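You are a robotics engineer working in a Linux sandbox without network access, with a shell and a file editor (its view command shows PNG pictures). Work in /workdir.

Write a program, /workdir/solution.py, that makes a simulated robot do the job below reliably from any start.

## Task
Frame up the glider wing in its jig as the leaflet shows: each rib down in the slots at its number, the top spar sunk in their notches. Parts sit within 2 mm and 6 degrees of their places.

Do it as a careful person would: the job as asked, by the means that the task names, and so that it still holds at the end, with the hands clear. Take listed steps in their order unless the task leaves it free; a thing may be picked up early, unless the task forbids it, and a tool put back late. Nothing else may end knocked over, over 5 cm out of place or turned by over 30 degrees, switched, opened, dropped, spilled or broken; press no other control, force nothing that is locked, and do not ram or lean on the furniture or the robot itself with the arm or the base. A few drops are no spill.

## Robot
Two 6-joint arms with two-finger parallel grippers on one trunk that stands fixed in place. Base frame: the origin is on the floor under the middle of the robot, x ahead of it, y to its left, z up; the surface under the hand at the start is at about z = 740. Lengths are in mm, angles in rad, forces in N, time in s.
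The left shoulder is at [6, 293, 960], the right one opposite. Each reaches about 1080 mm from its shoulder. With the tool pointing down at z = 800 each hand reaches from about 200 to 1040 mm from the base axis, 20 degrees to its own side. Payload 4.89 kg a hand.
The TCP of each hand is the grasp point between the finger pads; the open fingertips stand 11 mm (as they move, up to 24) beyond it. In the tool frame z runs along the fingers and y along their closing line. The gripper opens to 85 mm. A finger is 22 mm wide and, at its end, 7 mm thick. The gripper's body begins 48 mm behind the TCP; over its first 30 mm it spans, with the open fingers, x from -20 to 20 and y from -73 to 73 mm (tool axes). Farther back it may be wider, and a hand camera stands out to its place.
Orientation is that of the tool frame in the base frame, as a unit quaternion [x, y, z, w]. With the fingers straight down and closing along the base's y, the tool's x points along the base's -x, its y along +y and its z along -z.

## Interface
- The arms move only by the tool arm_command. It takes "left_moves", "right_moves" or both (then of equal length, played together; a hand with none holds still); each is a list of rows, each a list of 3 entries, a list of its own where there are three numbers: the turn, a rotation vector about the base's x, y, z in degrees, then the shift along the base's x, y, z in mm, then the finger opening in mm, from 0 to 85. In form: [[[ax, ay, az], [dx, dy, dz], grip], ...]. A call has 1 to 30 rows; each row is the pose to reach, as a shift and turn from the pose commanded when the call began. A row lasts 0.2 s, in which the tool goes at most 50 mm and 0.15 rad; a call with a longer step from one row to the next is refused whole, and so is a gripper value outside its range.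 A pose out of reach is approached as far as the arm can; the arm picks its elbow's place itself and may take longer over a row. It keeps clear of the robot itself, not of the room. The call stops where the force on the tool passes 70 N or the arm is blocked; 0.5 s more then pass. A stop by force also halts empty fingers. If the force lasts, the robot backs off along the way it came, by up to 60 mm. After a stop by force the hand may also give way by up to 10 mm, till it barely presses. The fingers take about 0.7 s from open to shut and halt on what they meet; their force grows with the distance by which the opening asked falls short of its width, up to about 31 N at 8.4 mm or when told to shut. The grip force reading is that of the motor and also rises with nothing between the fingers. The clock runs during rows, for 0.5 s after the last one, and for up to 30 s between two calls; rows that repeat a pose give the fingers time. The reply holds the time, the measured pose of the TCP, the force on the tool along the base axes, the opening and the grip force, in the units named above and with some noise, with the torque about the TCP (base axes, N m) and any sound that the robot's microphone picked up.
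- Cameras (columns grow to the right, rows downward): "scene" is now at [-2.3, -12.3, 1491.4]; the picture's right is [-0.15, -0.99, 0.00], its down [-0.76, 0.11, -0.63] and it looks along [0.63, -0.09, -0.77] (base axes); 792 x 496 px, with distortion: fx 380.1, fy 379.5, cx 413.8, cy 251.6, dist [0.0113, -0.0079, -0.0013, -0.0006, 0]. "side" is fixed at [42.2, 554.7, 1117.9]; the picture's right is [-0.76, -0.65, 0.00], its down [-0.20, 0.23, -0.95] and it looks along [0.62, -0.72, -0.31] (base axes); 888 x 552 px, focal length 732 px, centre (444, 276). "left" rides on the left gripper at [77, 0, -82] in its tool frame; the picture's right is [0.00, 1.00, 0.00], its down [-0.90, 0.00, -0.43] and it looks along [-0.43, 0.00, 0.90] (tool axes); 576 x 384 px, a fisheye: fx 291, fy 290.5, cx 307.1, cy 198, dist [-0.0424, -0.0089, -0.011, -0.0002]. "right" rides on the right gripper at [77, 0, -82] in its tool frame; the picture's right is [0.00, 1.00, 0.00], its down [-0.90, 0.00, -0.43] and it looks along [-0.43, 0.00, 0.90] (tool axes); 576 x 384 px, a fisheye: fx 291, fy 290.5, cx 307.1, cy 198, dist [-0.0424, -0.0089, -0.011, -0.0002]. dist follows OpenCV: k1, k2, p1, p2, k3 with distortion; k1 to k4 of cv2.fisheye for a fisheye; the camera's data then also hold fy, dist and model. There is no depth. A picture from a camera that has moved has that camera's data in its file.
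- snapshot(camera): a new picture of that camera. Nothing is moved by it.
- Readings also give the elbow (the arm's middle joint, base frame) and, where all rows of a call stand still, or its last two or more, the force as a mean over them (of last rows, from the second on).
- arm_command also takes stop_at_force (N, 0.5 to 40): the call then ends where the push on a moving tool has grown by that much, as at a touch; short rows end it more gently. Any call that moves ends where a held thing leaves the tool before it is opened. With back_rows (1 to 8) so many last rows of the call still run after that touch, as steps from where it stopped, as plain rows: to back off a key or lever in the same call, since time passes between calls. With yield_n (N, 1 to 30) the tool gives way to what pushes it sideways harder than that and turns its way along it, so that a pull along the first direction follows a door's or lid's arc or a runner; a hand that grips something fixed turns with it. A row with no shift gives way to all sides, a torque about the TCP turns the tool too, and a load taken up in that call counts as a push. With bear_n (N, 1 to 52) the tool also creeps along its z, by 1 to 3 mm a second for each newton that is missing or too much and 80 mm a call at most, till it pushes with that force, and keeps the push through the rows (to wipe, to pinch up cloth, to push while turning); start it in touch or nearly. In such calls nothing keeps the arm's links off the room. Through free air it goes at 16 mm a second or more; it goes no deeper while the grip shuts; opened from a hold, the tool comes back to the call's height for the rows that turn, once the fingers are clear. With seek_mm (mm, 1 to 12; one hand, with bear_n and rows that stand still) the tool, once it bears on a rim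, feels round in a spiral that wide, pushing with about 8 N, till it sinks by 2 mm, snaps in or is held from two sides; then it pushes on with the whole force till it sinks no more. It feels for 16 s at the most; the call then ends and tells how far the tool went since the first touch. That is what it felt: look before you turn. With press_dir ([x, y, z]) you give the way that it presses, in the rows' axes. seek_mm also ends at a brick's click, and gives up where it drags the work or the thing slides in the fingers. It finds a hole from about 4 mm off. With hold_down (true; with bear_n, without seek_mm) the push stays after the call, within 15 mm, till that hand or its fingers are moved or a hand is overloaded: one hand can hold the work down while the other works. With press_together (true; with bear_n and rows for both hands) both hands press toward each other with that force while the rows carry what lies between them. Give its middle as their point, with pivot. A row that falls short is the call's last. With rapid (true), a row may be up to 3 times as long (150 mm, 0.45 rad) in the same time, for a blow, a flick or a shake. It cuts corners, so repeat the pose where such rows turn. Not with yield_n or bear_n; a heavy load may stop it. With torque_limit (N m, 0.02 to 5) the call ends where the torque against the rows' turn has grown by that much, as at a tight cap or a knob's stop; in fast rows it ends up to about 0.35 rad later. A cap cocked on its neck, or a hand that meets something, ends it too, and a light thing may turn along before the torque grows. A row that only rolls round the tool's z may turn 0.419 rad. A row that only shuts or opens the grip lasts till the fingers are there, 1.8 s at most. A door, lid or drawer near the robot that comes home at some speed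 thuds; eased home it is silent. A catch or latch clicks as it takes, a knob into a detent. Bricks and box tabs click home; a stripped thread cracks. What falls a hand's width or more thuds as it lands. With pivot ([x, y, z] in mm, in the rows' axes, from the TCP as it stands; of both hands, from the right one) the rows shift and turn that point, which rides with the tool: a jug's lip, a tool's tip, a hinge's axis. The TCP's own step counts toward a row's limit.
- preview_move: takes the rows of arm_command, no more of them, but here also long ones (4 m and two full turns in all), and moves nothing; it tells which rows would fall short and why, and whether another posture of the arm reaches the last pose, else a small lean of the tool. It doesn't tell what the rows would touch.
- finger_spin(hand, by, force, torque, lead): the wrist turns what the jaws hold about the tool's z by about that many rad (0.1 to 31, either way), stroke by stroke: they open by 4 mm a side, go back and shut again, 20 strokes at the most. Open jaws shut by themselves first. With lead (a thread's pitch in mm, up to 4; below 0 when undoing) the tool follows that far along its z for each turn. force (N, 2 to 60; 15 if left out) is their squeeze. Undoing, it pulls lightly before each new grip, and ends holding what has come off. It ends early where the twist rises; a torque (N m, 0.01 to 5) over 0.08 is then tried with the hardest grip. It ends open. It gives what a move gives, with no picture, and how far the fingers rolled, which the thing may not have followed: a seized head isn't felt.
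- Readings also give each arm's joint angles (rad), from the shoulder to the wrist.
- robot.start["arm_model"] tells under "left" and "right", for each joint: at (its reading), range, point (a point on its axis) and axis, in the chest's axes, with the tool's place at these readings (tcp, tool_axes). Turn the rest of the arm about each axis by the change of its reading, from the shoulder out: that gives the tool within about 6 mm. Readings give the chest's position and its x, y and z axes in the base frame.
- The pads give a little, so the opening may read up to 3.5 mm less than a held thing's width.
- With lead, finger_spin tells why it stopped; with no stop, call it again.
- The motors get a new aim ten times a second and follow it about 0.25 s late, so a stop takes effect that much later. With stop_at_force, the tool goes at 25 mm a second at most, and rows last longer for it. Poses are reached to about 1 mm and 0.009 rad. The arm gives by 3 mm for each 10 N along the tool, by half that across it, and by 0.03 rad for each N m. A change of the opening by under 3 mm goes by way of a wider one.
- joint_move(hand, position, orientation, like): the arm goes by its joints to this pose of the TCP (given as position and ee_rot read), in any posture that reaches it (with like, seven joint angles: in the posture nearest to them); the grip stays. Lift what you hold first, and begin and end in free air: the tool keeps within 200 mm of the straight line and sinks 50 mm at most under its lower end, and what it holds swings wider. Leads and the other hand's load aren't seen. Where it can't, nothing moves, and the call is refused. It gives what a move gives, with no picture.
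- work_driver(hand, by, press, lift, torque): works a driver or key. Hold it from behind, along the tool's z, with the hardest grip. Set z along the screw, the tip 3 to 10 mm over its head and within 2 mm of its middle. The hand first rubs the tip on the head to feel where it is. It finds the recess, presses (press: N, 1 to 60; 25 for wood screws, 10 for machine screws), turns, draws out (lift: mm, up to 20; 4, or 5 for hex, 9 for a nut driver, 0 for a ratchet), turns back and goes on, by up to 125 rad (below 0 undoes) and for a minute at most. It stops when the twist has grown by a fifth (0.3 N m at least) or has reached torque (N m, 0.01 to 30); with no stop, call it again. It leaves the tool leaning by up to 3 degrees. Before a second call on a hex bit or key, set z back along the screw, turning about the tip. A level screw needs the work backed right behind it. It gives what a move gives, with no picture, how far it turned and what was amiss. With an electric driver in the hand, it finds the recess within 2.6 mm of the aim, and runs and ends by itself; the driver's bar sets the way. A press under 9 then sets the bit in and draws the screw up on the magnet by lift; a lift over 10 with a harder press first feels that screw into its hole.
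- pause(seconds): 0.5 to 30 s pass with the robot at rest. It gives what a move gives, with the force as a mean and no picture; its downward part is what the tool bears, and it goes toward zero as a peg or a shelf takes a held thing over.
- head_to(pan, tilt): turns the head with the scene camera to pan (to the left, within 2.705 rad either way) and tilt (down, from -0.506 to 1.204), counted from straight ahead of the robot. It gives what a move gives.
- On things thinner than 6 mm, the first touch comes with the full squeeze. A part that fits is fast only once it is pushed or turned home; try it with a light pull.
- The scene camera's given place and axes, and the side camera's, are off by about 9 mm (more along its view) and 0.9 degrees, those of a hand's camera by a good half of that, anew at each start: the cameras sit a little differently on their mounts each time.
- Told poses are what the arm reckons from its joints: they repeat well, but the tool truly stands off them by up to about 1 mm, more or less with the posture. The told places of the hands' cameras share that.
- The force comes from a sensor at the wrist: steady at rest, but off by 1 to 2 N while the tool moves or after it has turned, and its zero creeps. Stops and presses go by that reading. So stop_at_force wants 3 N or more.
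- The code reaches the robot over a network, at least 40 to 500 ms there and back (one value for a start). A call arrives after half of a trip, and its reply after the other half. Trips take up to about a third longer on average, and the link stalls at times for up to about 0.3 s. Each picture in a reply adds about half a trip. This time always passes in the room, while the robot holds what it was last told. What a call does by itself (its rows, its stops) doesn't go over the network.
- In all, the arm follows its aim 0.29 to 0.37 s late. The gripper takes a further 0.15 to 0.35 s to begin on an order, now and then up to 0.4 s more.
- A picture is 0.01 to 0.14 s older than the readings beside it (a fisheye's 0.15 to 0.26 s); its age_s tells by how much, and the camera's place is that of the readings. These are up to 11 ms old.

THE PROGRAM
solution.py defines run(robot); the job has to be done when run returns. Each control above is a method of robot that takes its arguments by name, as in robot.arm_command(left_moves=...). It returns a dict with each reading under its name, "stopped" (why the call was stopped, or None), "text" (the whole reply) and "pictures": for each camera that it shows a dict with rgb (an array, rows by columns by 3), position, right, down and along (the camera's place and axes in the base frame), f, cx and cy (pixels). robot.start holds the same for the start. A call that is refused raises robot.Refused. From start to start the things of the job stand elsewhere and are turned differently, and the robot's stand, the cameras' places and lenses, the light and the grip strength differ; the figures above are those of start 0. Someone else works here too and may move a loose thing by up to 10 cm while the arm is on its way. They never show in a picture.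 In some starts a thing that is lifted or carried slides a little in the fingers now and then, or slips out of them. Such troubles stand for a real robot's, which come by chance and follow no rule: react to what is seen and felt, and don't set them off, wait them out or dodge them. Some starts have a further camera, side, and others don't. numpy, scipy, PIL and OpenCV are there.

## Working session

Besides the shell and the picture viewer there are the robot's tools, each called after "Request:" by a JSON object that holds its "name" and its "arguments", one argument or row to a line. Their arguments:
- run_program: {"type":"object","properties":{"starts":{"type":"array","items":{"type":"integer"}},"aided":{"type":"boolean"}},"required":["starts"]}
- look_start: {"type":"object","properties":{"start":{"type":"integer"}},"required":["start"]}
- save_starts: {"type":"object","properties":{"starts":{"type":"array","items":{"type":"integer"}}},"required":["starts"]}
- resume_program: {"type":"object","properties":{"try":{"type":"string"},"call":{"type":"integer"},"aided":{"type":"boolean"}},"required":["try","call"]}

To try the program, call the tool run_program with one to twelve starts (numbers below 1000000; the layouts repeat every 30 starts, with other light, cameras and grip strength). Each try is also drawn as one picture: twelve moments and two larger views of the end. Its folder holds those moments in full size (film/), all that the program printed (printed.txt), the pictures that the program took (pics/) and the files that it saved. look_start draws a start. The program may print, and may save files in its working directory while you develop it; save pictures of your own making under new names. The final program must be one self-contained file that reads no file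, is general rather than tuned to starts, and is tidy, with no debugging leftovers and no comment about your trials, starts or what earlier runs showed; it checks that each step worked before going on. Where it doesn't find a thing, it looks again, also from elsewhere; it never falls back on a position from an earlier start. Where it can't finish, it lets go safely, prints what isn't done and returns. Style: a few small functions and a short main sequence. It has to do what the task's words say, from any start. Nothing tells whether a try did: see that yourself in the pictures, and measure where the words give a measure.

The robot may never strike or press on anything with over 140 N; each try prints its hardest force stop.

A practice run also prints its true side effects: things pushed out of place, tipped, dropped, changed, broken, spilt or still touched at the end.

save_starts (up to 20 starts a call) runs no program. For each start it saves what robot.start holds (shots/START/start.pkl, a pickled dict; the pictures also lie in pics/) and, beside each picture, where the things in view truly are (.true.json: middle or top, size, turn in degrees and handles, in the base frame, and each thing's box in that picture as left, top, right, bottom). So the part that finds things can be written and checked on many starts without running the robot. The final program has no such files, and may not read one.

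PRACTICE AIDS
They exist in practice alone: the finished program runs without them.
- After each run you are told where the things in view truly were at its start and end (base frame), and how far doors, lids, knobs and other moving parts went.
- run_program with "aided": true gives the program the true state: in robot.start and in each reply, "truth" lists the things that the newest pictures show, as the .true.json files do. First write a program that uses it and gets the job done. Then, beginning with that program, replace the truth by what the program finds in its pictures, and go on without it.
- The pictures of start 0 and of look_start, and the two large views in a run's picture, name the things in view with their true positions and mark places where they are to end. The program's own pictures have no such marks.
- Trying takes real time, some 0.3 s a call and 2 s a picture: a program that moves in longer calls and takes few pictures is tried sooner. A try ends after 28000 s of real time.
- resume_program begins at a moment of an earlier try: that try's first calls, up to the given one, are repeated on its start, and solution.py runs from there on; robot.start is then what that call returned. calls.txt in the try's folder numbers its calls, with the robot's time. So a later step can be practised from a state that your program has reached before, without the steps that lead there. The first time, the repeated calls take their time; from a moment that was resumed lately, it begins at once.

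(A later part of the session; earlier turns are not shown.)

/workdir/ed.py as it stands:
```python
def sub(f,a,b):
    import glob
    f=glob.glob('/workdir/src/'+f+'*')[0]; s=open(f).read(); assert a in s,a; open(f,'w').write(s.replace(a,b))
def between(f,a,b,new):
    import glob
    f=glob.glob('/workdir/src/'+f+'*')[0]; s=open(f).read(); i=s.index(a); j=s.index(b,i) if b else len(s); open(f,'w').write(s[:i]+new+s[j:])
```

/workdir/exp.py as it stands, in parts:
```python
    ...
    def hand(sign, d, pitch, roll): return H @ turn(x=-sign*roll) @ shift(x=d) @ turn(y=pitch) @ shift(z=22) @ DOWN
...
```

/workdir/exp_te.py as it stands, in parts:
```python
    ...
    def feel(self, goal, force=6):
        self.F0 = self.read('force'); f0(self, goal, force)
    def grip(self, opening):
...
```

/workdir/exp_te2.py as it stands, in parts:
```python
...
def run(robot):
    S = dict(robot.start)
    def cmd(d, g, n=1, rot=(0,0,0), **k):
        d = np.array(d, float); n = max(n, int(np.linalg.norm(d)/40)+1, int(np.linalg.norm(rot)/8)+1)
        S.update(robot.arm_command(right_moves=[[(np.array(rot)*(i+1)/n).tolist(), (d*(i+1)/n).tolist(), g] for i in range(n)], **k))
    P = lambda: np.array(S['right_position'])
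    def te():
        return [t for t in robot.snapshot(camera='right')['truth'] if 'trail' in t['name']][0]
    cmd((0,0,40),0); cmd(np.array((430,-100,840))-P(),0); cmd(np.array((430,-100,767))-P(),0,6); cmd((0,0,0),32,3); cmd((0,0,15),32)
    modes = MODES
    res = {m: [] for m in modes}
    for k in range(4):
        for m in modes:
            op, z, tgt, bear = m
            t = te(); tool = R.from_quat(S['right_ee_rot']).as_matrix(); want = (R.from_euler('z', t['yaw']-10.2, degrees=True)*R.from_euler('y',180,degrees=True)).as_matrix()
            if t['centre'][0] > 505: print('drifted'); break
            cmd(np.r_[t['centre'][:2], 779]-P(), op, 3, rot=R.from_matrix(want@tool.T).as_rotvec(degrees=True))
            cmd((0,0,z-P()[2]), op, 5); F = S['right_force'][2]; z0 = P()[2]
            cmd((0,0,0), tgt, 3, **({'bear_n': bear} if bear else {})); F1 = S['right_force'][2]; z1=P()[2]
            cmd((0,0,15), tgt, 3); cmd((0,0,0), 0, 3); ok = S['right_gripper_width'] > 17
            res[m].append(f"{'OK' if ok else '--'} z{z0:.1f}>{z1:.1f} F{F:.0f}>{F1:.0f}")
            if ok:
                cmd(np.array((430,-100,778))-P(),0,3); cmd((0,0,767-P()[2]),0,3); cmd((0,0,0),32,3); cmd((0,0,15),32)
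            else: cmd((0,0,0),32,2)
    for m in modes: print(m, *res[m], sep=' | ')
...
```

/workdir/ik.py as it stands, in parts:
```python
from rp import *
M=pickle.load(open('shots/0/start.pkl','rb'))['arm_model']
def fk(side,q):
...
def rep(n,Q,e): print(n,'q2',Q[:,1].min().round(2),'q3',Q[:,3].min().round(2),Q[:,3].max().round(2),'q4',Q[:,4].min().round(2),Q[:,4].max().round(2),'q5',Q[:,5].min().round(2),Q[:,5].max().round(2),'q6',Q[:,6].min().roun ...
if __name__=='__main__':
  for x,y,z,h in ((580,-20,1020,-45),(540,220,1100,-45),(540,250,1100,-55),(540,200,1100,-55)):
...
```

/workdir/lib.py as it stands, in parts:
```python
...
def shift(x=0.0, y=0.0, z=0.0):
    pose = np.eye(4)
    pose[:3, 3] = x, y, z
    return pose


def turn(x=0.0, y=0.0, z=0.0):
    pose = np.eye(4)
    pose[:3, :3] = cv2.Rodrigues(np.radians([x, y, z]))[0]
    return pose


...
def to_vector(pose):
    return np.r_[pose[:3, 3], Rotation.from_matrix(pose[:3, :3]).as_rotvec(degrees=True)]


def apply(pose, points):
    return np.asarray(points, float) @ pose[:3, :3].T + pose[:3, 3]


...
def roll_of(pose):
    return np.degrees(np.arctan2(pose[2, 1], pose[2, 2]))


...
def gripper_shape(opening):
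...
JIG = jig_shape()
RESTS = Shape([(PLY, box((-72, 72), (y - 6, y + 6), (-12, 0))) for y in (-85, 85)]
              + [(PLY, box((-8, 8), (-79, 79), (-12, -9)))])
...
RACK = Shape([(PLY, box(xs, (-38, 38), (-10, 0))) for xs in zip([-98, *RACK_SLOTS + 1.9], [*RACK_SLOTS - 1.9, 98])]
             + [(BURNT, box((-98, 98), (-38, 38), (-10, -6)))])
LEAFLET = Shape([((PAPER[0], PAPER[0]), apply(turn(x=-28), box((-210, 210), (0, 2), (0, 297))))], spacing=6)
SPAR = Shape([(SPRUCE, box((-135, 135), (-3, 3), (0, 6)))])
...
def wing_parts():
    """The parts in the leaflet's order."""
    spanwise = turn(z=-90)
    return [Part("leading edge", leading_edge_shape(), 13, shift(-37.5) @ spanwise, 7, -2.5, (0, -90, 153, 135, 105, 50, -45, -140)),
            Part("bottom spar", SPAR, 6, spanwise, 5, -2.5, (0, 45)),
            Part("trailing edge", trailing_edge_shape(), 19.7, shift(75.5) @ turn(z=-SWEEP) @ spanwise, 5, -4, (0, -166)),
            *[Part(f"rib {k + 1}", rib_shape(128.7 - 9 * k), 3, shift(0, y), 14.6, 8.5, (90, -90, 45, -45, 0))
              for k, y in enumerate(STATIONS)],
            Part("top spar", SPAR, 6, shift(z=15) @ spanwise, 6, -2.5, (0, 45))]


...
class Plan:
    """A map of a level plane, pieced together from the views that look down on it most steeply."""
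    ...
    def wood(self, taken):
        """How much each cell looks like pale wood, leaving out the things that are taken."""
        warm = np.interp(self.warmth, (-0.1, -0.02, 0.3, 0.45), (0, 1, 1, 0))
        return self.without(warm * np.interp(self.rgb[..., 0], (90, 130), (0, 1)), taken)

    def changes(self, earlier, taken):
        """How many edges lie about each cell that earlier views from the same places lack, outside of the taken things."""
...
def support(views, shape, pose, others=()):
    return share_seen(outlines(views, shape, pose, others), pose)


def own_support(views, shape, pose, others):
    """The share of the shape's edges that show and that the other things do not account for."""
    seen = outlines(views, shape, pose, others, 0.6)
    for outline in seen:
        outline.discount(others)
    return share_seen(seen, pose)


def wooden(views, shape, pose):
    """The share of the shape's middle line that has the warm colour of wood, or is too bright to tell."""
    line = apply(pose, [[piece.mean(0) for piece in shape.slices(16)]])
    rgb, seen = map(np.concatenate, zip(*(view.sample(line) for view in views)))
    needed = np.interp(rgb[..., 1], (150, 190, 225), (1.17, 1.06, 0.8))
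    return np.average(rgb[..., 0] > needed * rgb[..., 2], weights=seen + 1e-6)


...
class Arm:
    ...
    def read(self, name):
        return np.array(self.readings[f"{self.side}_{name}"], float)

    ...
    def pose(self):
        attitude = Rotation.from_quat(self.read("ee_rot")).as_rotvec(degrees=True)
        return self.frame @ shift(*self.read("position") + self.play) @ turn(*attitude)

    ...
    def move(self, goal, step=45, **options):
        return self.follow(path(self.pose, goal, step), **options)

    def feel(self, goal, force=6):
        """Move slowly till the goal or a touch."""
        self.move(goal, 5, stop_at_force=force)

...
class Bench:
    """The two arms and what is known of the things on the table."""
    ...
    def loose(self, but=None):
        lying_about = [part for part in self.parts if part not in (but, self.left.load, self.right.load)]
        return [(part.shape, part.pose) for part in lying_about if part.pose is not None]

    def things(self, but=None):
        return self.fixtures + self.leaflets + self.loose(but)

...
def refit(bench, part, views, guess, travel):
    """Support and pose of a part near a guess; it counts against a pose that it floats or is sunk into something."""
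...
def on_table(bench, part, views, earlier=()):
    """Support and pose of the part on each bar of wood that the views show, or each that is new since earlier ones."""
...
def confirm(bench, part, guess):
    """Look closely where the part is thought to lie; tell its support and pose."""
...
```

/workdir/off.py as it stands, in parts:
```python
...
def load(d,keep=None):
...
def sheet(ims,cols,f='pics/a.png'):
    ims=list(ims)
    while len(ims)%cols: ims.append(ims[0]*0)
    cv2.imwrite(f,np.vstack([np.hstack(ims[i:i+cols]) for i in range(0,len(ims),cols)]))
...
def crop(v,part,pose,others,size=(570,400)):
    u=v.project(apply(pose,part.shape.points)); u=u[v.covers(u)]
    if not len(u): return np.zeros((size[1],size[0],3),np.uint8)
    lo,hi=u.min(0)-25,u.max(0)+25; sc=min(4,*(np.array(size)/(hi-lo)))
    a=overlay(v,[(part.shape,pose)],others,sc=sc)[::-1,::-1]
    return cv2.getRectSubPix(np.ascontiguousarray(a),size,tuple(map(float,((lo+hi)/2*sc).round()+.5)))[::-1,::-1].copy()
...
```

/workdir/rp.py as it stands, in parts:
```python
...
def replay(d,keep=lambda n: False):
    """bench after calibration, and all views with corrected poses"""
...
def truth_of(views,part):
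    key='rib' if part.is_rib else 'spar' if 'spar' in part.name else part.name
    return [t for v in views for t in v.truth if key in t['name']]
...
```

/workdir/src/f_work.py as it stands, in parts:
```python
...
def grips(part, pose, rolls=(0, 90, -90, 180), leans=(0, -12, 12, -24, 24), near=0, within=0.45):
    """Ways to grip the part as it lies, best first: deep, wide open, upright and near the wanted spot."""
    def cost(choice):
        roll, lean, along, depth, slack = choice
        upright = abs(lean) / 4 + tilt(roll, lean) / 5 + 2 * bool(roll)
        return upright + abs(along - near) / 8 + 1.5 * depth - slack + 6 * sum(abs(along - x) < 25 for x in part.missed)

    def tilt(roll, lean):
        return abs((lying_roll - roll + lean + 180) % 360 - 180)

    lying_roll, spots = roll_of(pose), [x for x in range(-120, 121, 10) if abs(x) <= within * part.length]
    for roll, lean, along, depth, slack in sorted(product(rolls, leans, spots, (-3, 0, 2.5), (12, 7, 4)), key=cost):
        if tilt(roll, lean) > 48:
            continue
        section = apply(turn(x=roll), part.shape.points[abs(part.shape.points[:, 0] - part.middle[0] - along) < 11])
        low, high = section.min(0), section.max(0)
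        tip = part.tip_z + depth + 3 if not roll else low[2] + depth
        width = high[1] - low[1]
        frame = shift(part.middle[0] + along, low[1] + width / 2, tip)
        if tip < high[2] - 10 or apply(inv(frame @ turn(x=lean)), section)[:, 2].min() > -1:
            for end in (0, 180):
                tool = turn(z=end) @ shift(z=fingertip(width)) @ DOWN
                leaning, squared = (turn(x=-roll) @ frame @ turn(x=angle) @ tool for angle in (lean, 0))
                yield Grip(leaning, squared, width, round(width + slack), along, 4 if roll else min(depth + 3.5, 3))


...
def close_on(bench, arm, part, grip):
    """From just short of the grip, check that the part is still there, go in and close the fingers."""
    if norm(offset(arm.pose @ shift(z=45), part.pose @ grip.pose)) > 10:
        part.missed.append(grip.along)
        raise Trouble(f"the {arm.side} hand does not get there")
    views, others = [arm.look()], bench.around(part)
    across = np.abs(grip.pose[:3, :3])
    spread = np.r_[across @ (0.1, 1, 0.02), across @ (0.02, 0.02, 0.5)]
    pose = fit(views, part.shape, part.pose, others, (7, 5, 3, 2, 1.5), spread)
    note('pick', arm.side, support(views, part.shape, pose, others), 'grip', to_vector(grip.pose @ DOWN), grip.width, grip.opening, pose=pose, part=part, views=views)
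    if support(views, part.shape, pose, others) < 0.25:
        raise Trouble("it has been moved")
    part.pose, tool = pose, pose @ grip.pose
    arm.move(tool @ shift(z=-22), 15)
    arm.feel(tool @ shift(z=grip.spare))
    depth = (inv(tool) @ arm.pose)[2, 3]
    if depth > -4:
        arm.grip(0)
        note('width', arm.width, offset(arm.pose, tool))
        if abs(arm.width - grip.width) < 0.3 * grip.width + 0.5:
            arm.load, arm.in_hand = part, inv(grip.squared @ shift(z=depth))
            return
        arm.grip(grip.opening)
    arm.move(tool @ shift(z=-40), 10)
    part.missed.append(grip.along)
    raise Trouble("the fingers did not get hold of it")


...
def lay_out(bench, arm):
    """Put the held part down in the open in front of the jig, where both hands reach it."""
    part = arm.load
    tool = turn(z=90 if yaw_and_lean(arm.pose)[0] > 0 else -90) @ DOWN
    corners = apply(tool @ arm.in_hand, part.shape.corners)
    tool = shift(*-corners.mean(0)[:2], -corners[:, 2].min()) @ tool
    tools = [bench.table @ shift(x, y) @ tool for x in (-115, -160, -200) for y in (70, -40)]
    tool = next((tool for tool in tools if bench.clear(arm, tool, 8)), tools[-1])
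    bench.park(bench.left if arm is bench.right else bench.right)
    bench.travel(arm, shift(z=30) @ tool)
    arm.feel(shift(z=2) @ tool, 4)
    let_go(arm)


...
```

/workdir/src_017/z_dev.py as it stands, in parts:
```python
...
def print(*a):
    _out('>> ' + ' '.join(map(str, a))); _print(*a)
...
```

Request:
{"name": "resume_program", "arguments": {
  "try": "022_start131",
  "call": 211,
  "aided": true
}}

```text
start 131: the program ran to its end; ended at 997 s after 273 calls; force stops 0; side effects: none; picture: runs/025_start131/film.png
truly, at the start (base frame, mm): leading edge strip middle [626.0, 59.0, 759.0], turned 0.0 degrees; spruce spar middle [626.0, 93.0, 755.0], turned 0.0 degrees; spruce spar middle [627.0, 124.0, 755.0], turned 1.0 degrees; trailing edge strip middle [626.0, 156.0, 756.0], turned 10.0 degrees; wing rib middle [642.0, -402.0, 755.0], turned 0.0 degrees; wing rib middle [546.0, -402.0, 755.0], turned 0.0 degrees; wing rib middle [706.0, -402.0, 755.0], turned 0.0 degrees; wing rib middle [578.0, -402.0, 755.0], turned 0.0 degrees; wing rib middle [674.0, -402.0, 755.0], turned 0.0 degrees; wing rib middle [610.0, -402.0, 755.0], turned 0.0 degrees; green receiver card middle [656.0, 274.0, 766.0], turned -90.0 degrees; red receiver card middle [656.0, 308.0, 766.0], turned -90.0 degrees; blue receiver card middle [656.0, 342.0, 766.0], turned -90.0 degrees; timer battery middle [556.0, 345.0, 752.0], turned -86.0 degrees; yellow receiver card middle [656.0, 376.0, 766.0], turned -90.0 degrees
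truly, at the end (base frame, mm): leading edge strip middle [557.0, -140.0, 767.0], turned -90.0 degrees; spruce spar middle [594.0, -140.0, 763.0], turned -90.0 degrees; spruce spar middle [627.0, 124.0, 755.0], turned 1.0 degrees; trailing edge strip middle [430.0, -101.0, 744.0], turned -88.0 degrees; wing rib middle [642.0, -402.0, 755.0], turned 0.0 degrees; wing rib middle [546.0, -402.0, 755.0], turned 0.0 degrees; wing rib middle [706.0, -402.0, 755.0], turned 0.0 degrees; wing rib middle [578.0, -402.0, 755.0], turned 0.0 degrees; wing rib middle [674.0, -402.0, 755.0], turned 0.0 degrees; wing rib middle [610.0, -402.0, 755.0], turned 0.0 degrees; timer antenna middle [501.0, 435.0, 776.0], turned 90.0 degrees; thumb nut middle [501.0, 525.0, 746.0], turned 90.0 degrees; timer battery middle [556.0, 345.0, 752.0], turned -86.0 degrees; yellow receiver card middle [656.0, 376.0, 766.0], turned -90.0 degrees; lap timer base middle [616.0, 530.0, 779.0], turned -90.0 degrees; blue receiver card middle [656.0, 342.0, 766.0], turned -90.0 degrees
(24, 764.2, 17.5, 0) | -- z764.8>766.9 F-0>1 | OK z764.1>764.2 F0>-0 | -- z763.9>764.1 F0>2 | -- z764.3>764.2 F-0>-0
(24, 763.2, 17.5, 0) | OK z764.0>764.2 F3>3 | OK z763.8>764.0 F2>3 | OK z764.0>764.1 F-0>2 | OK z763.8>764.0 F2>3
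(24, 761.5, 17.5, 0) | OK z763.9>764.1 F7>8 | OK z763.7>763.9 F6>8 | OK z763.9>764.3 F8>7 | OK z763.9>764.1 F8>8
(24, 763.2, 0, 0) | OK z763.9>764.2 F2>3 | OK z763.9>764.2 F1>3 | OK z763.9>764.2 F1>3 | OK z763.7>764.0 F-0>3
(24, 763.2, 17.5, 4) | OK z764.0>764.2 F1>5 | OK z763.8>764.0 F2>3 | OK z763.9>764.1 F2>3 | OK z764.2>764.2 F1>5
(24, 763.2, 18.7, 0) | OK z763.9>764.2 F2>3 | OK z763.9>764.1 F3>0 | OK z763.9>764.1 F4>6 | OK z763.9>764.0 F2>3
(24, 758, 17.5, 0) | OK z763.8>764.1 F16>16 | -- z763.7>764.0 F14>16 | OK z763.8>764.0 F16>18 | OK z763.8>764.1 F16>16
```

```bash
cd /workdir && sed -i "s/^MODES=.*/MODES=[(32,762.5,0,24),(32,763.4,0,24),(32,762.5,0,23),(27,762.5,0,0),(32,762,0,0),(32,762,17.5,0)]/; s/cmd((0,0,0), tgt, 3, \*\*({'bear_n': bear} if bear else {}))/bear and cmd((0,0,0), bear, 3); cmd((0,0,0), tgt, 3)/; s/range(4)/range(5)/" exp_te2.py; cp exp_te2.py solution.py
```

```text
(no output)
```

Request:
{"name": "resume_program", "arguments": {
  "try": "022_start131",
  "call": 211,
  "aided": true
}}

```text
start 131: the program ran to its end; ended at 1052 s after 305 calls; force stops 0; side effects: none; picture: runs/026_start131/film.png
truly, at the start (base frame, mm): leading edge strip middle [626.0, 59.0, 759.0], turned 0.0 degrees; spruce spar middle [626.0, 93.0, 755.0], turned 0.0 degrees; spruce spar middle [627.0, 124.0, 755.0], turned 1.0 degrees; trailing edge strip middle [626.0, 156.0, 756.0], turned 10.0 degrees; wing rib middle [642.0, -402.0, 755.0], turned 0.0 degrees; wing rib middle [546.0, -402.0, 755.0], turned 0.0 degrees; wing rib middle [706.0, -402.0, 755.0], turned 0.0 degrees; wing rib middle [578.0, -402.0, 755.0], turned 0.0 degrees; wing rib middle [674.0, -402.0, 755.0], turned 0.0 degrees; wing rib middle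 [610.0, -402.0, 755.0], turned 0.0 degrees; green receiver card middle [656.0, 274.0, 766.0], turned -90.0 degrees; red receiver card middle [656.0, 308.0, 766.0], turned -90.0 degrees; blue receiver card middle [656.0, 342.0, 766.0], turned -90.0 degrees; timer battery middle [556.0, 345.0, 752.0], turned -86.0 degrees; yellow receiver card middle [656.0, 376.0, 766.0], turned -90.0 degrees
truly, at the end (base frame, mm): leading edge strip middle [557.0, -140.0, 767.0], turned -90.0 degrees; spruce spar middle [594.0, -140.0, 763.0], turned -90.0 degrees; spruce spar middle [627.0, 124.0, 755.0], turned 1.0 degrees; trailing edge strip middle [438.0, -102.0, 744.0], turned -89.0 degrees; wing rib middle [642.0, -402.0, 755.0], turned 0.0 degrees; wing rib middle [546.0, -402.0, 755.0], turned 0.0 degrees; wing rib middle [706.0, -402.0, 755.0], turned 0.0 degrees; wing rib middle [578.0, -402.0, 755.0], turned 0.0 degrees; wing rib middle [674.0, -402.0, 755.0], turned 0.0 degrees; wing rib middle [610.0, -402.0, 755.0], turned 0.0 degrees; timer antenna middle [501.0, 435.0, 776.0], turned 90.0 degrees; thumb nut middle [501.0, 525.0, 746.0], turned 90.0 degrees; timer battery middle [556.0, 345.0, 752.0], turned -86.0 degrees; yellow receiver card middle [656.0, 376.0, 766.0], turned -90.0 degrees; lap timer base middle [616.0, 530.0, 779.0], turned -90.0 degrees; blue receiver card middle [656.0, 342.0, 766.0], turned -90.0 degrees
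(32, 762.5, 0, 24) | OK z763.4>764.3 F1>3 | OK z763.2>764.0 F3>6 | OK z763.5>764.2 F2>6 | OK z763.2>764.3 F1>3 | -- z763.1>764.1 F1>5
(32, 763.4, 0, 24) | -- z763.8>770.9 F-0>1 | -- z763.5>764.4 F1>3 | OK z763.3>764.1 F-0>3 | OK z763.8>764.3 F-0>2 | OK z763.4>764.0 F-0>2
(32, 762.5, 0, 23) | OK z763.5>764.4 F1>7 | OK z763.4>764.3 F0>3 | OK z763.4>764.1 F4>5 | OK z763.3>764.3 F1>4 | OK z763.2>764.3 F2>4
(27, 762.5, 0, 0) | OK z763.5>764.0 F2>4 | OK z763.6>764.1 F3>6 | OK z763.6>764.0 F3>6 | OK z763.7>764.1 F3>5 | OK z763.7>764.1 F3>5
(32, 762, 0, 0) | OK z763.2>764.2 F4>6 | OK z763.0>764.0 F3>5 | OK z763.4>764.1 F3>6 | OK z763.4>764.3 F4>8 | OK z763.3>764.2 F4>5
(32, 762, 17.5, 0) | OK z763.2>764.1 F4>5 | -- z763.3>764.3 F5>8 | OK z763.3>764.1 F4>8 | OK z763.3>764.1 F4>5 | -- z763.2>764.0 F3>5
```

```bash
cd /workdir && python3 - <<'E'
from ed import *
sub('d_','''        """Move slowly till the goal or a touch."""
        self.move(goal, 5, stop_at_force=force)''','''        """Move slowly to the goal; tell whether a touch ended the move."""
        return not self.move(goal, 5, stop_at_force=force)''')
sub('f_','''    arm.feel(tool @ shift(z=grip.spare))
    depth = (inv(tool) @ arm.pose)[2, 3]
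    if depth > -4:
''','''    touched = arm.feel(tool @ shift(z=grip.spare))
    depth = (inv(tool) @ arm.pose)[2, 3]
    if depth > -4:
        if touched:
            arm.move(arm.pose @ shift(z=1.5))  # the fingertips have to bear on the ground to catch a thin edge
''')
sub('f_','4 if roll else min(depth + 3.5, 3)','4 if roll or depth >= 0 else 0.5')
sub('f_','for x in (-115, -160, -200)','for x in (-115, -160, -200)')
sub('b_','(0, -166)','(0, -166, 90, 22, -22, 170, -145)')
E
cat t22.py; cat off.py; ls cases | wc -l; ls c26 c28 | head; cat mkcases.py | head -40
```

```text
from cs import *
for f in cases():
    b,part,views,c=case(f); t=time.time()
    b.leaflets=[(LEAFLET,fit(views, LEAFLET, p, b.fixtures, (5, 3, 2), (3, 5, 0.1, 0.02, 0.2, 1))) for _,p in b.leaflets]
    A=list(on_table(b,part,views,b.first_views)); B=list(on_table(b,part,views))
    print(f[10:-4],part.name,'t',c['truth']['tilt'],'|',*[d2(part,*x,c) for x in A],'|',*[d2(part,*x,c) for x in B],round(time.time()-t),flush=True)
import os,pickle,time,glob,sys
src=''.join(open(f).read() for f in sorted(glob.glob('src/[a-y]_*.py')))
if src!=open('lib.py').read(): open('lib.py','w').write(src)
from lib import *
np.set_printoptions(suppress=True,precision=2,linewidth=170)
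def load(d,keep=None):
    log=pickle.load(open(d+'/log.pkl','rb')); V=[]; last=log[0][2]; truth={}; G={}
    for l in open(d+'/notes.txt') if os.path.exists(d+'/notes.txt') else []:
        if ' jig ' in l and l.count('[')==3: G[l.split()[2]]=int(l.split()[0]),np.array(l.split('[')[3].split(']')[0].split(),float)/100
    for n,(name,kw,r) in enumerate(log):
        if 'right_position' in r: last=r
        if name=='snapshot' and kw['camera'] in('left','right') and (keep is None or keep(n)):
            s=kw['camera']; v=View(r['pictures'][s],G[s][1] if s in G and n>G[s][0] else 1.0); v.side=s; v.n=n; v.width=last[s+'_gripper_width']; v.truth=r.get('truth',[])
            v.tool=shift(*last[s+'_position'])@turn(*Rotation.from_quat(last[s+'_ee_rot']).as_rotvec(degrees=True)); V.append(v); setE(v,np.eye(4))
    return log,V
MOUNT=shift(77,0,-82); MOUNT[:3,:3]=Rotation.from_matrix(np.c_[[0,1,0],[-.903,0,-.4293],[-.4293,0,.903]]).as_matrix()
def setE(v,E): v.pose=v.told@E; v.hand=gripper_shape(round(v.width)),inv(MOUNT@E)
def overlay(v,items,others=(),sc=2,gam=0.8):
    a=cv2.resize(np.uint8(255*(v.rgb[...,::-1].clip(0,255)/255)**gam),None,fx=sc,fy=sc,interpolation=cv2.INTER_CUBIC)
    for k,(sh,p) in enumerate(items):
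        for o in outlines([v],sh,p,[*others,*items[:k],*items[k+1:]]):
            o.match(p,2.5); h=o.trust*np.exp(-o.misses(p)**2)
            for u,g in zip(v.project(apply(p,o.points)),h): cv2.circle(a,tuple(int(round(x)) for x in (u+0.5)*sc-0.5),1,(0,255,0) if g>0.5 else (255,0,255),-1)
    return np.ascontiguousarray(a[::-1,::-1])
def sheet(ims,cols,f='pics/a.png'):
    ims=list(ims)
    while len(ims)%cols: ims.append(ims[0]*0)
    cv2.imwrite(f,np.vstack([np.hstack(ims[i:i+cols]) for i in range(0,len(ims),cols)]))
def noted(d,keep=None):
    """yield (n,kind,part,pose,views,others) of a run's notes"""
    log,V=load(d,keep and (lambda n: any(keep(n+k) for k in range(8)))); P={p.name:p for p in wing_parts()}
    for n,kind,name,pose,vs,parts,fx in pickle.load(open(d+'/notes.pkl','rb')):
        if keep and not keep(n): continue
        views=[]
        for told,p,h in vs:
            v=[v for v in V if v.n<=n and np.allclose(v.told,told)][-1]; v.pose=p; v.hand=v.hand[0],h; views.append(v)
        others=list(zip((JIG,RACK,RESTS,LEAFLET),fx))+[(P[k].shape,p) for k,p in parts if k!=name and p is not None]
        if kind in('watch','seated'): others.append((views[0].hand[0],views[0].pose@views[0].hand[1]))
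        yield n,kind,P[name],pose,views,others
def crop(v,part,pose,others,size=(570,400)):
    u=v.project(apply(pose,part.shape.points)); u=u[v.covers(u)]
    if not len(u): return np.zeros((size[1],size[0],3),np.uint8)
    lo,hi=u.min(0)-25,u.max(0)+25; sc=min(4,*(np.array(size)/(hi-lo)))
    a=overlay(v,[(part.shape,pose)],others,sc=sc)[::-1,::-1]
    return cv2.getRectSubPix(np.ascontiguousarray(a),size,tuple(map(float,((lo+hi)/2*sc).round()+.5)))[::-1,::-1].copy()
def _ss(s,d):
    s.__dict__.update(d); s.ends=(np.digitize(s.points[:, 0], np.sort(s.corners[:, 0])[[0, -1]] + (15, -15))-1)*(np.abs(s.tangents[:, 0]) > 0.8)
Shape.__setstate__=_ss
22
c26:
017_21.pkl
017_21.res
017_27.pkl
017_27.res
017_67.pkl
017_67.res
017_68.pkl
017_68.res
017_69.pkl
from rp import *
os.makedirs('cases',exist_ok=True)
def pack(v): return dict(rgb=np.uint8(v.rgb),focal=v.focal,centre=v.centre,dist=v.dist,told=v.told,pose=v.pose,hand=v.hand[1],width=v.width)
for d in sys.argv[1:]:
    D='runs/'+d.replace('_','_start'); L=open(D+'/notes.txt').read().split('\n'); ev=[]; pend=None
    for l in L:
        if l.startswith('>>') and 'slipped' in l: pend=l[3:].split(':')[0]
        if pend and ' fixtures ' in l: ev.append((int(l.split()[0]),pend)); pend=None
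    if not ev: continue
    b,V,log=replay(d,lambda k:any(n-14<k<=n+16 for n,_ in ev)); N=pickle.load(open(D+'/notes.pkl','rb'))
    P={p.name:p for p in wing_parts()}
    for n,name in ev:
        now=[v for v in V if n-14<v.n<=n][-6:]; nt=[x for x in N if x[0]>n][0]; part=P[name]
        known=[apply(p,P[k].middle) for k,p in nt[5] if p is not None and k!=name]
        T=truth_of(now,part); t=max(T,key=lambda t:min(norm(t['centre']-c) for c in known))
        close=[]
        for x in N:
            if n<x[0]<=n+16 and x[1]=='confirm' and x[2]==name:
                close.append((x[3],[pack([v for v in V if v.n<=x[0] and np.allclose(v.told,told)][-1]) for told,_,_ in x[4]]))
        pickle.dump(dict(name=name,jig=b.jig,first=[pack(v) for v in b.first_views],now=[pack(v) for v in now],parts=nt[5],first_parts=N[0][5],fx=nt[6],truth=t,close=close),open(f'cases/{d}_{n}.pkl','wb'))
        print(d,n,name,t['centre'],t['size'],t['yaw'],t['tilt'],len(close))
```

```bash
cd /workdir && export OMP_NUM_THREADS=1; mkdir -p c30; cat > mk30.py <<'E'
from rp import *
import copy
def slim(v):
    v=copy.copy(v); v.rgb=np.float16(v.rgb); v.light=None; v.hand=(round(v.width),v.hand[1]); return v
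def fat(v):
    v.rgb=np.float32(v.rgb); v.light=255*(v.rgb/255)**1.4; v.hand=gripper_shape(v.hand[0]),v.hand[1]; return v
START=None
def case(f):
    global START
    START=START or pickle.load(open('shots/0/start.pkl','rb'))
    c=pickle.load(open(f,'rb')); b=Bench(type('R',(),{'start':START})); b.jig=c['jig']
    fx=list(zip((JIG,RACK,RESTS,LEAFLET),c['fx'])); b.fixtures,b.leaflets=fx[:3],fx[3:]
    for p,(_,q) in zip(b.parts,c['parts']): p.pose=q
    part=[p for p in b.parts if p.name==c['name']][0]; part.pose=None
    b.first_views=list(map(fat,c['first'])); c['now']=list(map(fat,c['now'])); c['close']=[(p,list(map(fat,vs))) for p,vs in c['close']]
    return b,part,c
def err(part,pose,c):
    t=c['truth']; e=norm(apply(pose,part.middle)-t['centre']); tilt=np.degrees(np.arccos(pose[2,2].clip(-1,1)))
    return e, (0 if part.shape is SPAR else abs(tilt-t['tilt']))
if __name__=='__main__':
  for D in sys.argv[1:]:
    d=D[5:].replace('start',''); L=open(D+'/notes.txt').read().split('\n'); ev=[]; pend=None
    for l in L:
        if l.startswith('>>') and 'slipped' in l: pend=l[3:].split(':')[0]
        if pend and ' fixtures ' in l: ev.append((int(l.split()[0]),pend)); pend=None
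    if not ev: continue
    b,V,log=replay(d,lambda k:any(n-14<k<=n+90 for n,_ in ev)); N=pickle.load(open(D+'/notes.pkl','rb'))
    P={p.name:p for p in wing_parts()}
    for n,name in ev:
        now=[v for v in V if n-14<v.n<=n][-6:]; nt=[x for x in N if x[0]<n][-1]; part=P[name]; fx=list(N[0][6])
        if len(fx)<4: continue
        if d<'019': fx[3]=fx[3]@turn(z=-90); fx[2]=fx[2]@turn(z=90)
        known=[apply(p,P[k].middle) for k,p in nt[5] if p is not None and k!=name]
        T=truth_of(now,part); t=max(T,key=lambda t:min(norm(t['centre']-c) for c in known))
        close=[]
        for x in N:
            if x[0]>n and x[1]=='pick': break
            if n<x[0]<=n+90 and x[1]=='confirm' and x[2]==name and norm(apply(x[3],part.middle)-t['centre'])<25:
                close.append((x[3],[slim([v for v in V if v.n<=x[0] and np.allclose(v.told,told)][-1]) for told,_,_ in x[4]]))
        pickle.dump(dict(name=name,jig=b.jig,first=list(map(slim,b.first_views)),now=list(map(slim,now)),parts=nt[5],fx=fx,truth=t,close=close[:2]),open(f'c30/{d}_{n}.pkl','wb'))
        print(d,n,name,t['centre'],t['yaw'],t['tilt'],len(close),flush=True)
E
python3 -c "import off"; (python3 mk30.py runs/014_* runs/017_* runs/022_* > o0 2>&1 & python3 mk30.py runs/018_* runs/019_* runs/021_* > o1 2>&1; wait); cat o0 o1 | sed 's/\.0//g' | paste - -; df -h . | tail -1; du -sh runs
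```

```text
014_61 103 bottom spar [653, -153, 764] -86 33 1	014_61 237 rib 2 [606, -385, 751] -109 90 1
014_61 264 rib 2 [596, -344, 753] 95 90 1	014_61 373 rib 4 [628, -402, 755] 0 0 1
014_61 425 rib 5 [653, -215, 777] -91 8 1	014_61 479 rib 6 [650, -337, 747] 90 95 1
018_104 119 trailing edge [629, 13, 764] -66 0 1	018_104 181 rib 1 [623, 35, 771] -90 0 1
018_104 217 rib 2 [601, -122, 767] -180 99 1	018_104 312 rib 4 [609, -115, 771] -90 0 1
018_119 92 bottom spar [595, -64, 763] -78 90 1	018_119 190 rib 1 [626, 3, 781] -82 4 1
018_119 301 rib 4 [609, -115, 771] -89 0 1	018_119 360 rib 6 [605, -284, 745] 109 107 1
018_119 402 rib 6 [441, -117, 741] -157 90 0	018_91 91 bottom spar [653, -72, 766] -74 44 1
018_91 181 rib 1 [673, -15, 771] -90 0 1	018_91 245 rib 3 [748, -380, 760] -9 0 1
018_91 268 rib 3 [748, -380, 761] -8 0 1	018_91 317 rib 4 [628, -402, 755] 0 0 1
018_91 378 rib 5 [655, -215, 776] -90 6 1	018_93 137 trailing edge [642, 142, 759] -31 165 1
018_94 139 trailing edge [633, -27, 761] -87 165 2	019_119 113 bottom spar [605, 55, 765] 60 15 1
019_119 163 trailing edge [631, 196, 753] -17 165 1	019_120 121 trailing edge [653, 58, 764] -64 168 1
019_125 67 leading edge [555, -140, 765] -90 110 1	019_125 170 trailing edge [635, 117, 760] -9 5 1
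019_125 274 rib 2 [551, -373, 760] -7 0 1	019_131 116 trailing edge [631, 141, 759] 7 12 1
019_131 139 trailing edge [655, 151, 755] -42 171 1	019_135 132 trailing edge [645, 120, 758] -41 162 1
019_93 66 leading edge [617, 70, 747] 0 0 1	019_93 155 trailing edge [647, 43, 767] -48 3 1
019_93 287 rib 4 [593, -290, 753] 90 90 1	019_93 352 rib 4 [490, -70, 741] -135 90 1
019_94 66 leading edge [568, -91, 769] -96 23 1	019_94 149 trailing edge [644, 114, 760] -18 4 1
019_94 269 rib 3 [698, -328, 760] -7 0 1	019_99 103 bottom spar [594, -47, 763] -76 90 1
019_99 154 trailing edge [639, 5, 761] -73 165 1	021_120 80 trailing edge [646, -38, 761] -89 165 1
/dev/vda        252G   16G   66G  19% /
12G	runs
```

```bash
cd /workdir && export OMP_NUM_THREADS=1; free -g | head -2; for d in runs/014_start6[346] runs/014_start[78]* runs/017_* runs/022_*; do python3 mk30.py $d; done 2>&1 | sed 's/\.0//g' | paste - -
```

```text
               total        used        free      shared  buff/cache   available
Mem:               3           0           2           0           1           3
014_63 103 bottom spar [614, 11, 763] -50 90 1	014_63 182 rib 1 [625, -93, 777] -59 1 1
014_63 284 rib 4 [620, -256, 753] -96 90 1	014_63 366 rib 5 [604, -165, 771] -89 0 1
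014_64 66 leading edge [555, -90, 765] -90 110 2	014_66 66 leading edge [550, -43, 761] -51 131 1
014_70 94 bottom spar [591, -90, 766] -92 1 1	014_70 232 rib 3 [614, -64, 771] -90 0 1
014_70 263 rib 4 [585, -310, 760] -17 0 0	014_74 167 rib 2 [625, -12, 768] 180 90 1
014_74 234 rib 3 [698, -328, 760] -7 0 0	014_89 203 rib 3 [669, -264, 747] 89 105 1
014_89 302 rib 4 [609, -115, 771] -90 0 1	014_89 372 rib 5 [615, -204, 768] 0 90 1
014_89 492 top spar [628, 8, 773] -16 90 1	022_119 92 bottom spar [611, 125, 755] 22 90 1
022_119 142 trailing edge [639, 138, 757] -37 163 1	022_119 278 rib 3 [628, -129, 768] 179 91 1
022_119 371 rib 5 [660, -315, 760] -18 0 1	022_119 421 rib 6 [610, -349, 755] 0 0 1
022_120 66 leading edge [561, -91, 764] -147 10 1	022_120 144 trailing edge [697, -11, 767] -67 15 1
022_131 116 trailing edge [743, -90, 744] -84 0 1	022_131 315 rib 3 [674, -328, 753] -114 90 1
022_135 97 bottom spar [431, -25, 743] -67 0 1	022_135 121 bottom spar [532, -93, 767] 123 105 1
022_135 176 trailing edge [641, 115, 760] -21 4 1	022_135 234 rib 1 [652, -319, 751] -104 90 1
022_135 274 rib 1 [422, 33, 741] -61 90 1	022_135 319 rib 1 [456, -35, 741] -160 90 1
022_135 410 rib 3 [615, -57, 772] 0 90 1	022_136 116 trailing edge [652, -25, 770] -67 90 3
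022_138 66 leading edge [431, 35, 754] -38 3 1	022_138 153 trailing edge [472, 20, 750] -54 5 1
022_138 267 rib 3 [660, -164, 766] -10 81 1	022_139 103 bottom spar [448, 116, 750] -14 177 1
022_139 156 trailing edge [653, 52, 767] -44 3 1	022_139 222 rib 1 [627, -93, 777] -60 1 1
022_99 66 leading edge [433, 36, 750] -31 139 2	022_99 161 trailing edge [668, -103, 769] -93 0 0
```

```bash
cd /workdir && export OMP_NUM_THREADS=1; cat > t30.py <<'E'
from mk30 import *
for f in sorted(glob.glob(f'c30/{sys.argv[2]}.pkl'))[int(sys.argv[1])::2]:
    b,part,c=case(f); t=time.time(); out=[]
    for e in (b.first_views,()):
        A=list(on_table(b,part,c['now'],e))
        out.append(' '.join(f"{s:.2f}"+(f"*({err(part,p,c)[0]:.0f},{err(part,p,c)[1]:.0f})" if err(part,p,c)[0]<30 else '') for s,p in A))
    print(f[4:-4],part.name,'t',c['truth']['tilt'],'|',' | '.join(out),round(time.time()-t),flush=True)
E
cat > t31.py <<'E'
from mk30 import *
for f in sorted(glob.glob(f'c30/{sys.argv[2]}.pkl'))[int(sys.argv[1])::2]:
    b,part,c=case(f)
    if len(sys.argv)>3 and sys.argv[3] not in part.name: continue
    for p0,vs in c['close']:
        t=time.time(); lib.close_looks=lambda *a: vs; s,p=confirm(b,part,p0)
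        print(f[4:-4],part.name,'t',c['truth']['tilt'],f'{s:.2f} r{roll_of(p):.0f} e%.0f,%.0f'%err(part,p,c),round(time.time()-t),flush=True)
E
python3 -c "import off"; (python3 t30.py 0 '022_99_161' & python3 t30.py 0 022_136_116; python3 t30.py 0 022_120_144; wait); (python3 t31.py 0 '*' trail & python3 t31.py 1 '*' trail; wait); python3 - <<'E'
from mk30 import *
ims=[]
for f in ('022_99_161','022_120_144'):
    b,part,c=case(f'c30/{f}.pkl'); plan=Plan(c['now'],apply(b.table,(0,0,16)),250,400,1.5)
    ims+=[np.uint8(plan.rgb.clip(0,255)[...,::-1])]+[np.uint8(255*np.dstack([x]*3)) for x in (plan.changes(b.first_views,b.loose(part)),plan.wood(b.loose(part)))]
sheet(ims,6)
E
```

```text
022_99_161 trailing edge t 0 | 0.32*(8,89) 0.15 0.21*(3,1) 0.13 0.12 0.10 0.14 | 0.12 0.35*(8,89) 0.08 0.28 0.17 0.06 0.14 126
022_136_116 trailing edge t 90 | 0.55*(1,1) 0.17 0.22 0.13 0.15 0.19*(23,89) 0.16 | 0.17 0.27 0.11 0.31 0.55*(1,1) 0.14 0.33 133
022_120_144 trailing edge t 15 | 0.19 0.16*(18,8) 0.17 0.15 0.07 0.17 0.10 | 0.06 0.10 0.18 0.17 0.19 0.13 0.24 113
018_93_137 trailing edge t 165 0.88 r-166 e3,1 10
018_104_119 trailing edge t 0 0.80 r0 e1,0 11
019_120_121 trailing edge t 168 0.74 r-167 e1,1 9
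018_94_139 trailing edge t 165 0.66 r-166 e1,1 11
019_131_116 trailing edge t 12 0.80 r-12 e1,1 9
018_94_139 trailing edge t 165 0.63 r-166 e2,1 10
019_135_132 trailing edge t 162 0.82 r-164 e1,2 10
019_119_163 trailing edge t 165 0.85 r-166 e2,1 9
021_120_80 trailing edge t 165 0.64 r-166 e2,1 10
019_125_170 trailing edge t 5 0.77 r-2 e2,2 10
019_131_139 trailing edge t 171 0.82 r-177 e1,3 10
022_120_144 trailing edge t 15 0.54 r10 e1,4 12
022_131_116 trailing edge t 0 0.70 r1 e2,1 11
019_93_155 trailing edge t 3 0.71 r2 e2,0 11
022_138_153 trailing edge t 5 0.67 r2 e2,2 11
019_94_149 trailing edge t 4 0.68 r3 e2,1 11
019_99_154 trailing edge t 165 0.68 r-166 e1,1 12
022_139_156 trailing edge t 3 0.76 r-0 e1,0 12
022_119_142 trailing edge t 163 0.79 r-165 e2,2 9
022_135_176 trailing edge t 4 0.72 r2 e2,1 10
022_136_116 trailing edge t 90 0.49 r90 e1,0 13
022_136_116 trailing edge t 90 0.47 r90 e1,0 11
```

View /workdir/pics/a.png

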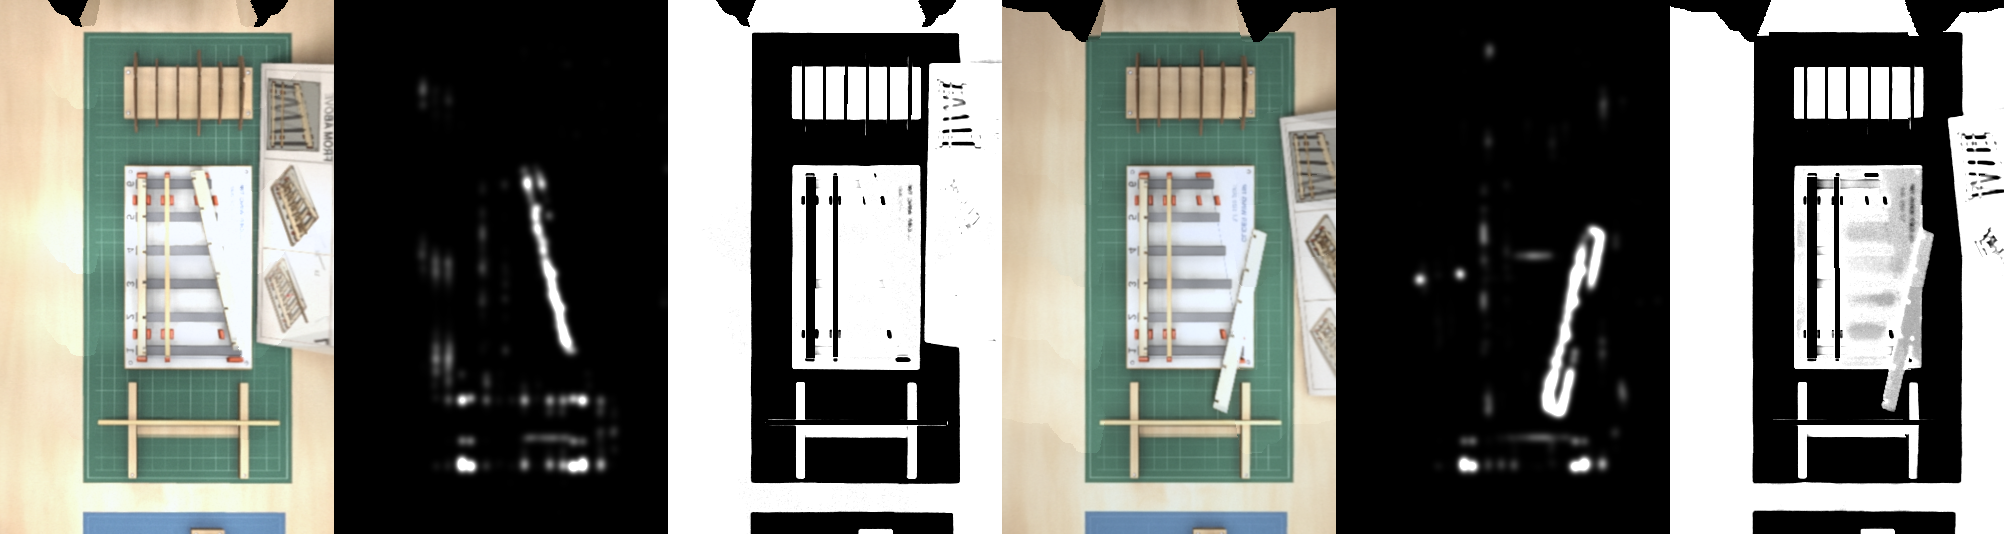

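```bash
cd /workdir && export OMP_NUM_THREADS=1; cat > u30.py <<'E'
from mk30 import *
ims=[]
for f,rolls in (('022_99_161',(0,)),('022_120_144',(12,))):
    b,part,c=case(f'c30/{f}.pkl'); t=c['truth']; vs=sorted(c['now'],key=lambda v:norm(v.eye-t['centre']))[:3]; o=b.things(part)
    for r in rolls:
        g=shift(*t['centre'])@shift(z=1)@turn(z=t['yaw']-10.2)@turn(x=r)@shift(*-part.middle)
        p=fit(vs,part.shape,g,o,(2.5,2,1.5),TIGHT); s,p2=refit(b,part,vs,g,10)
        print(f,support(vs,part.shape,p,o),own_support(vs,part.shape,p,o),wooden(vs,part.shape,p),s,to_vector(inv(g)@p),to_vector(inv(g)@p2))
    ims+=[crop(v,part,p,o,(500,600)) for v in vs]
sheet(ims,3)
E
python3 u30.py
```

```text
022_99_161 0.5979574537324281 0.45390919445691597 0.9999999090910043 0.5555085433509529 [-0.95 -0.79  0.54  0.01 -0.12  0.3 ] [-0.96 -0.81  0.69  0.31 -0.1   0.33]
022_120_144 0.5115961579605884 0.4775831848704525 0.9393938457301597 0.5523743574517717 [-0.27 -0.59  1.72  0.01  0.94 -0.3 ] [ 0.09 -0.43  2.19  0.42  3.21 -0.08]
```

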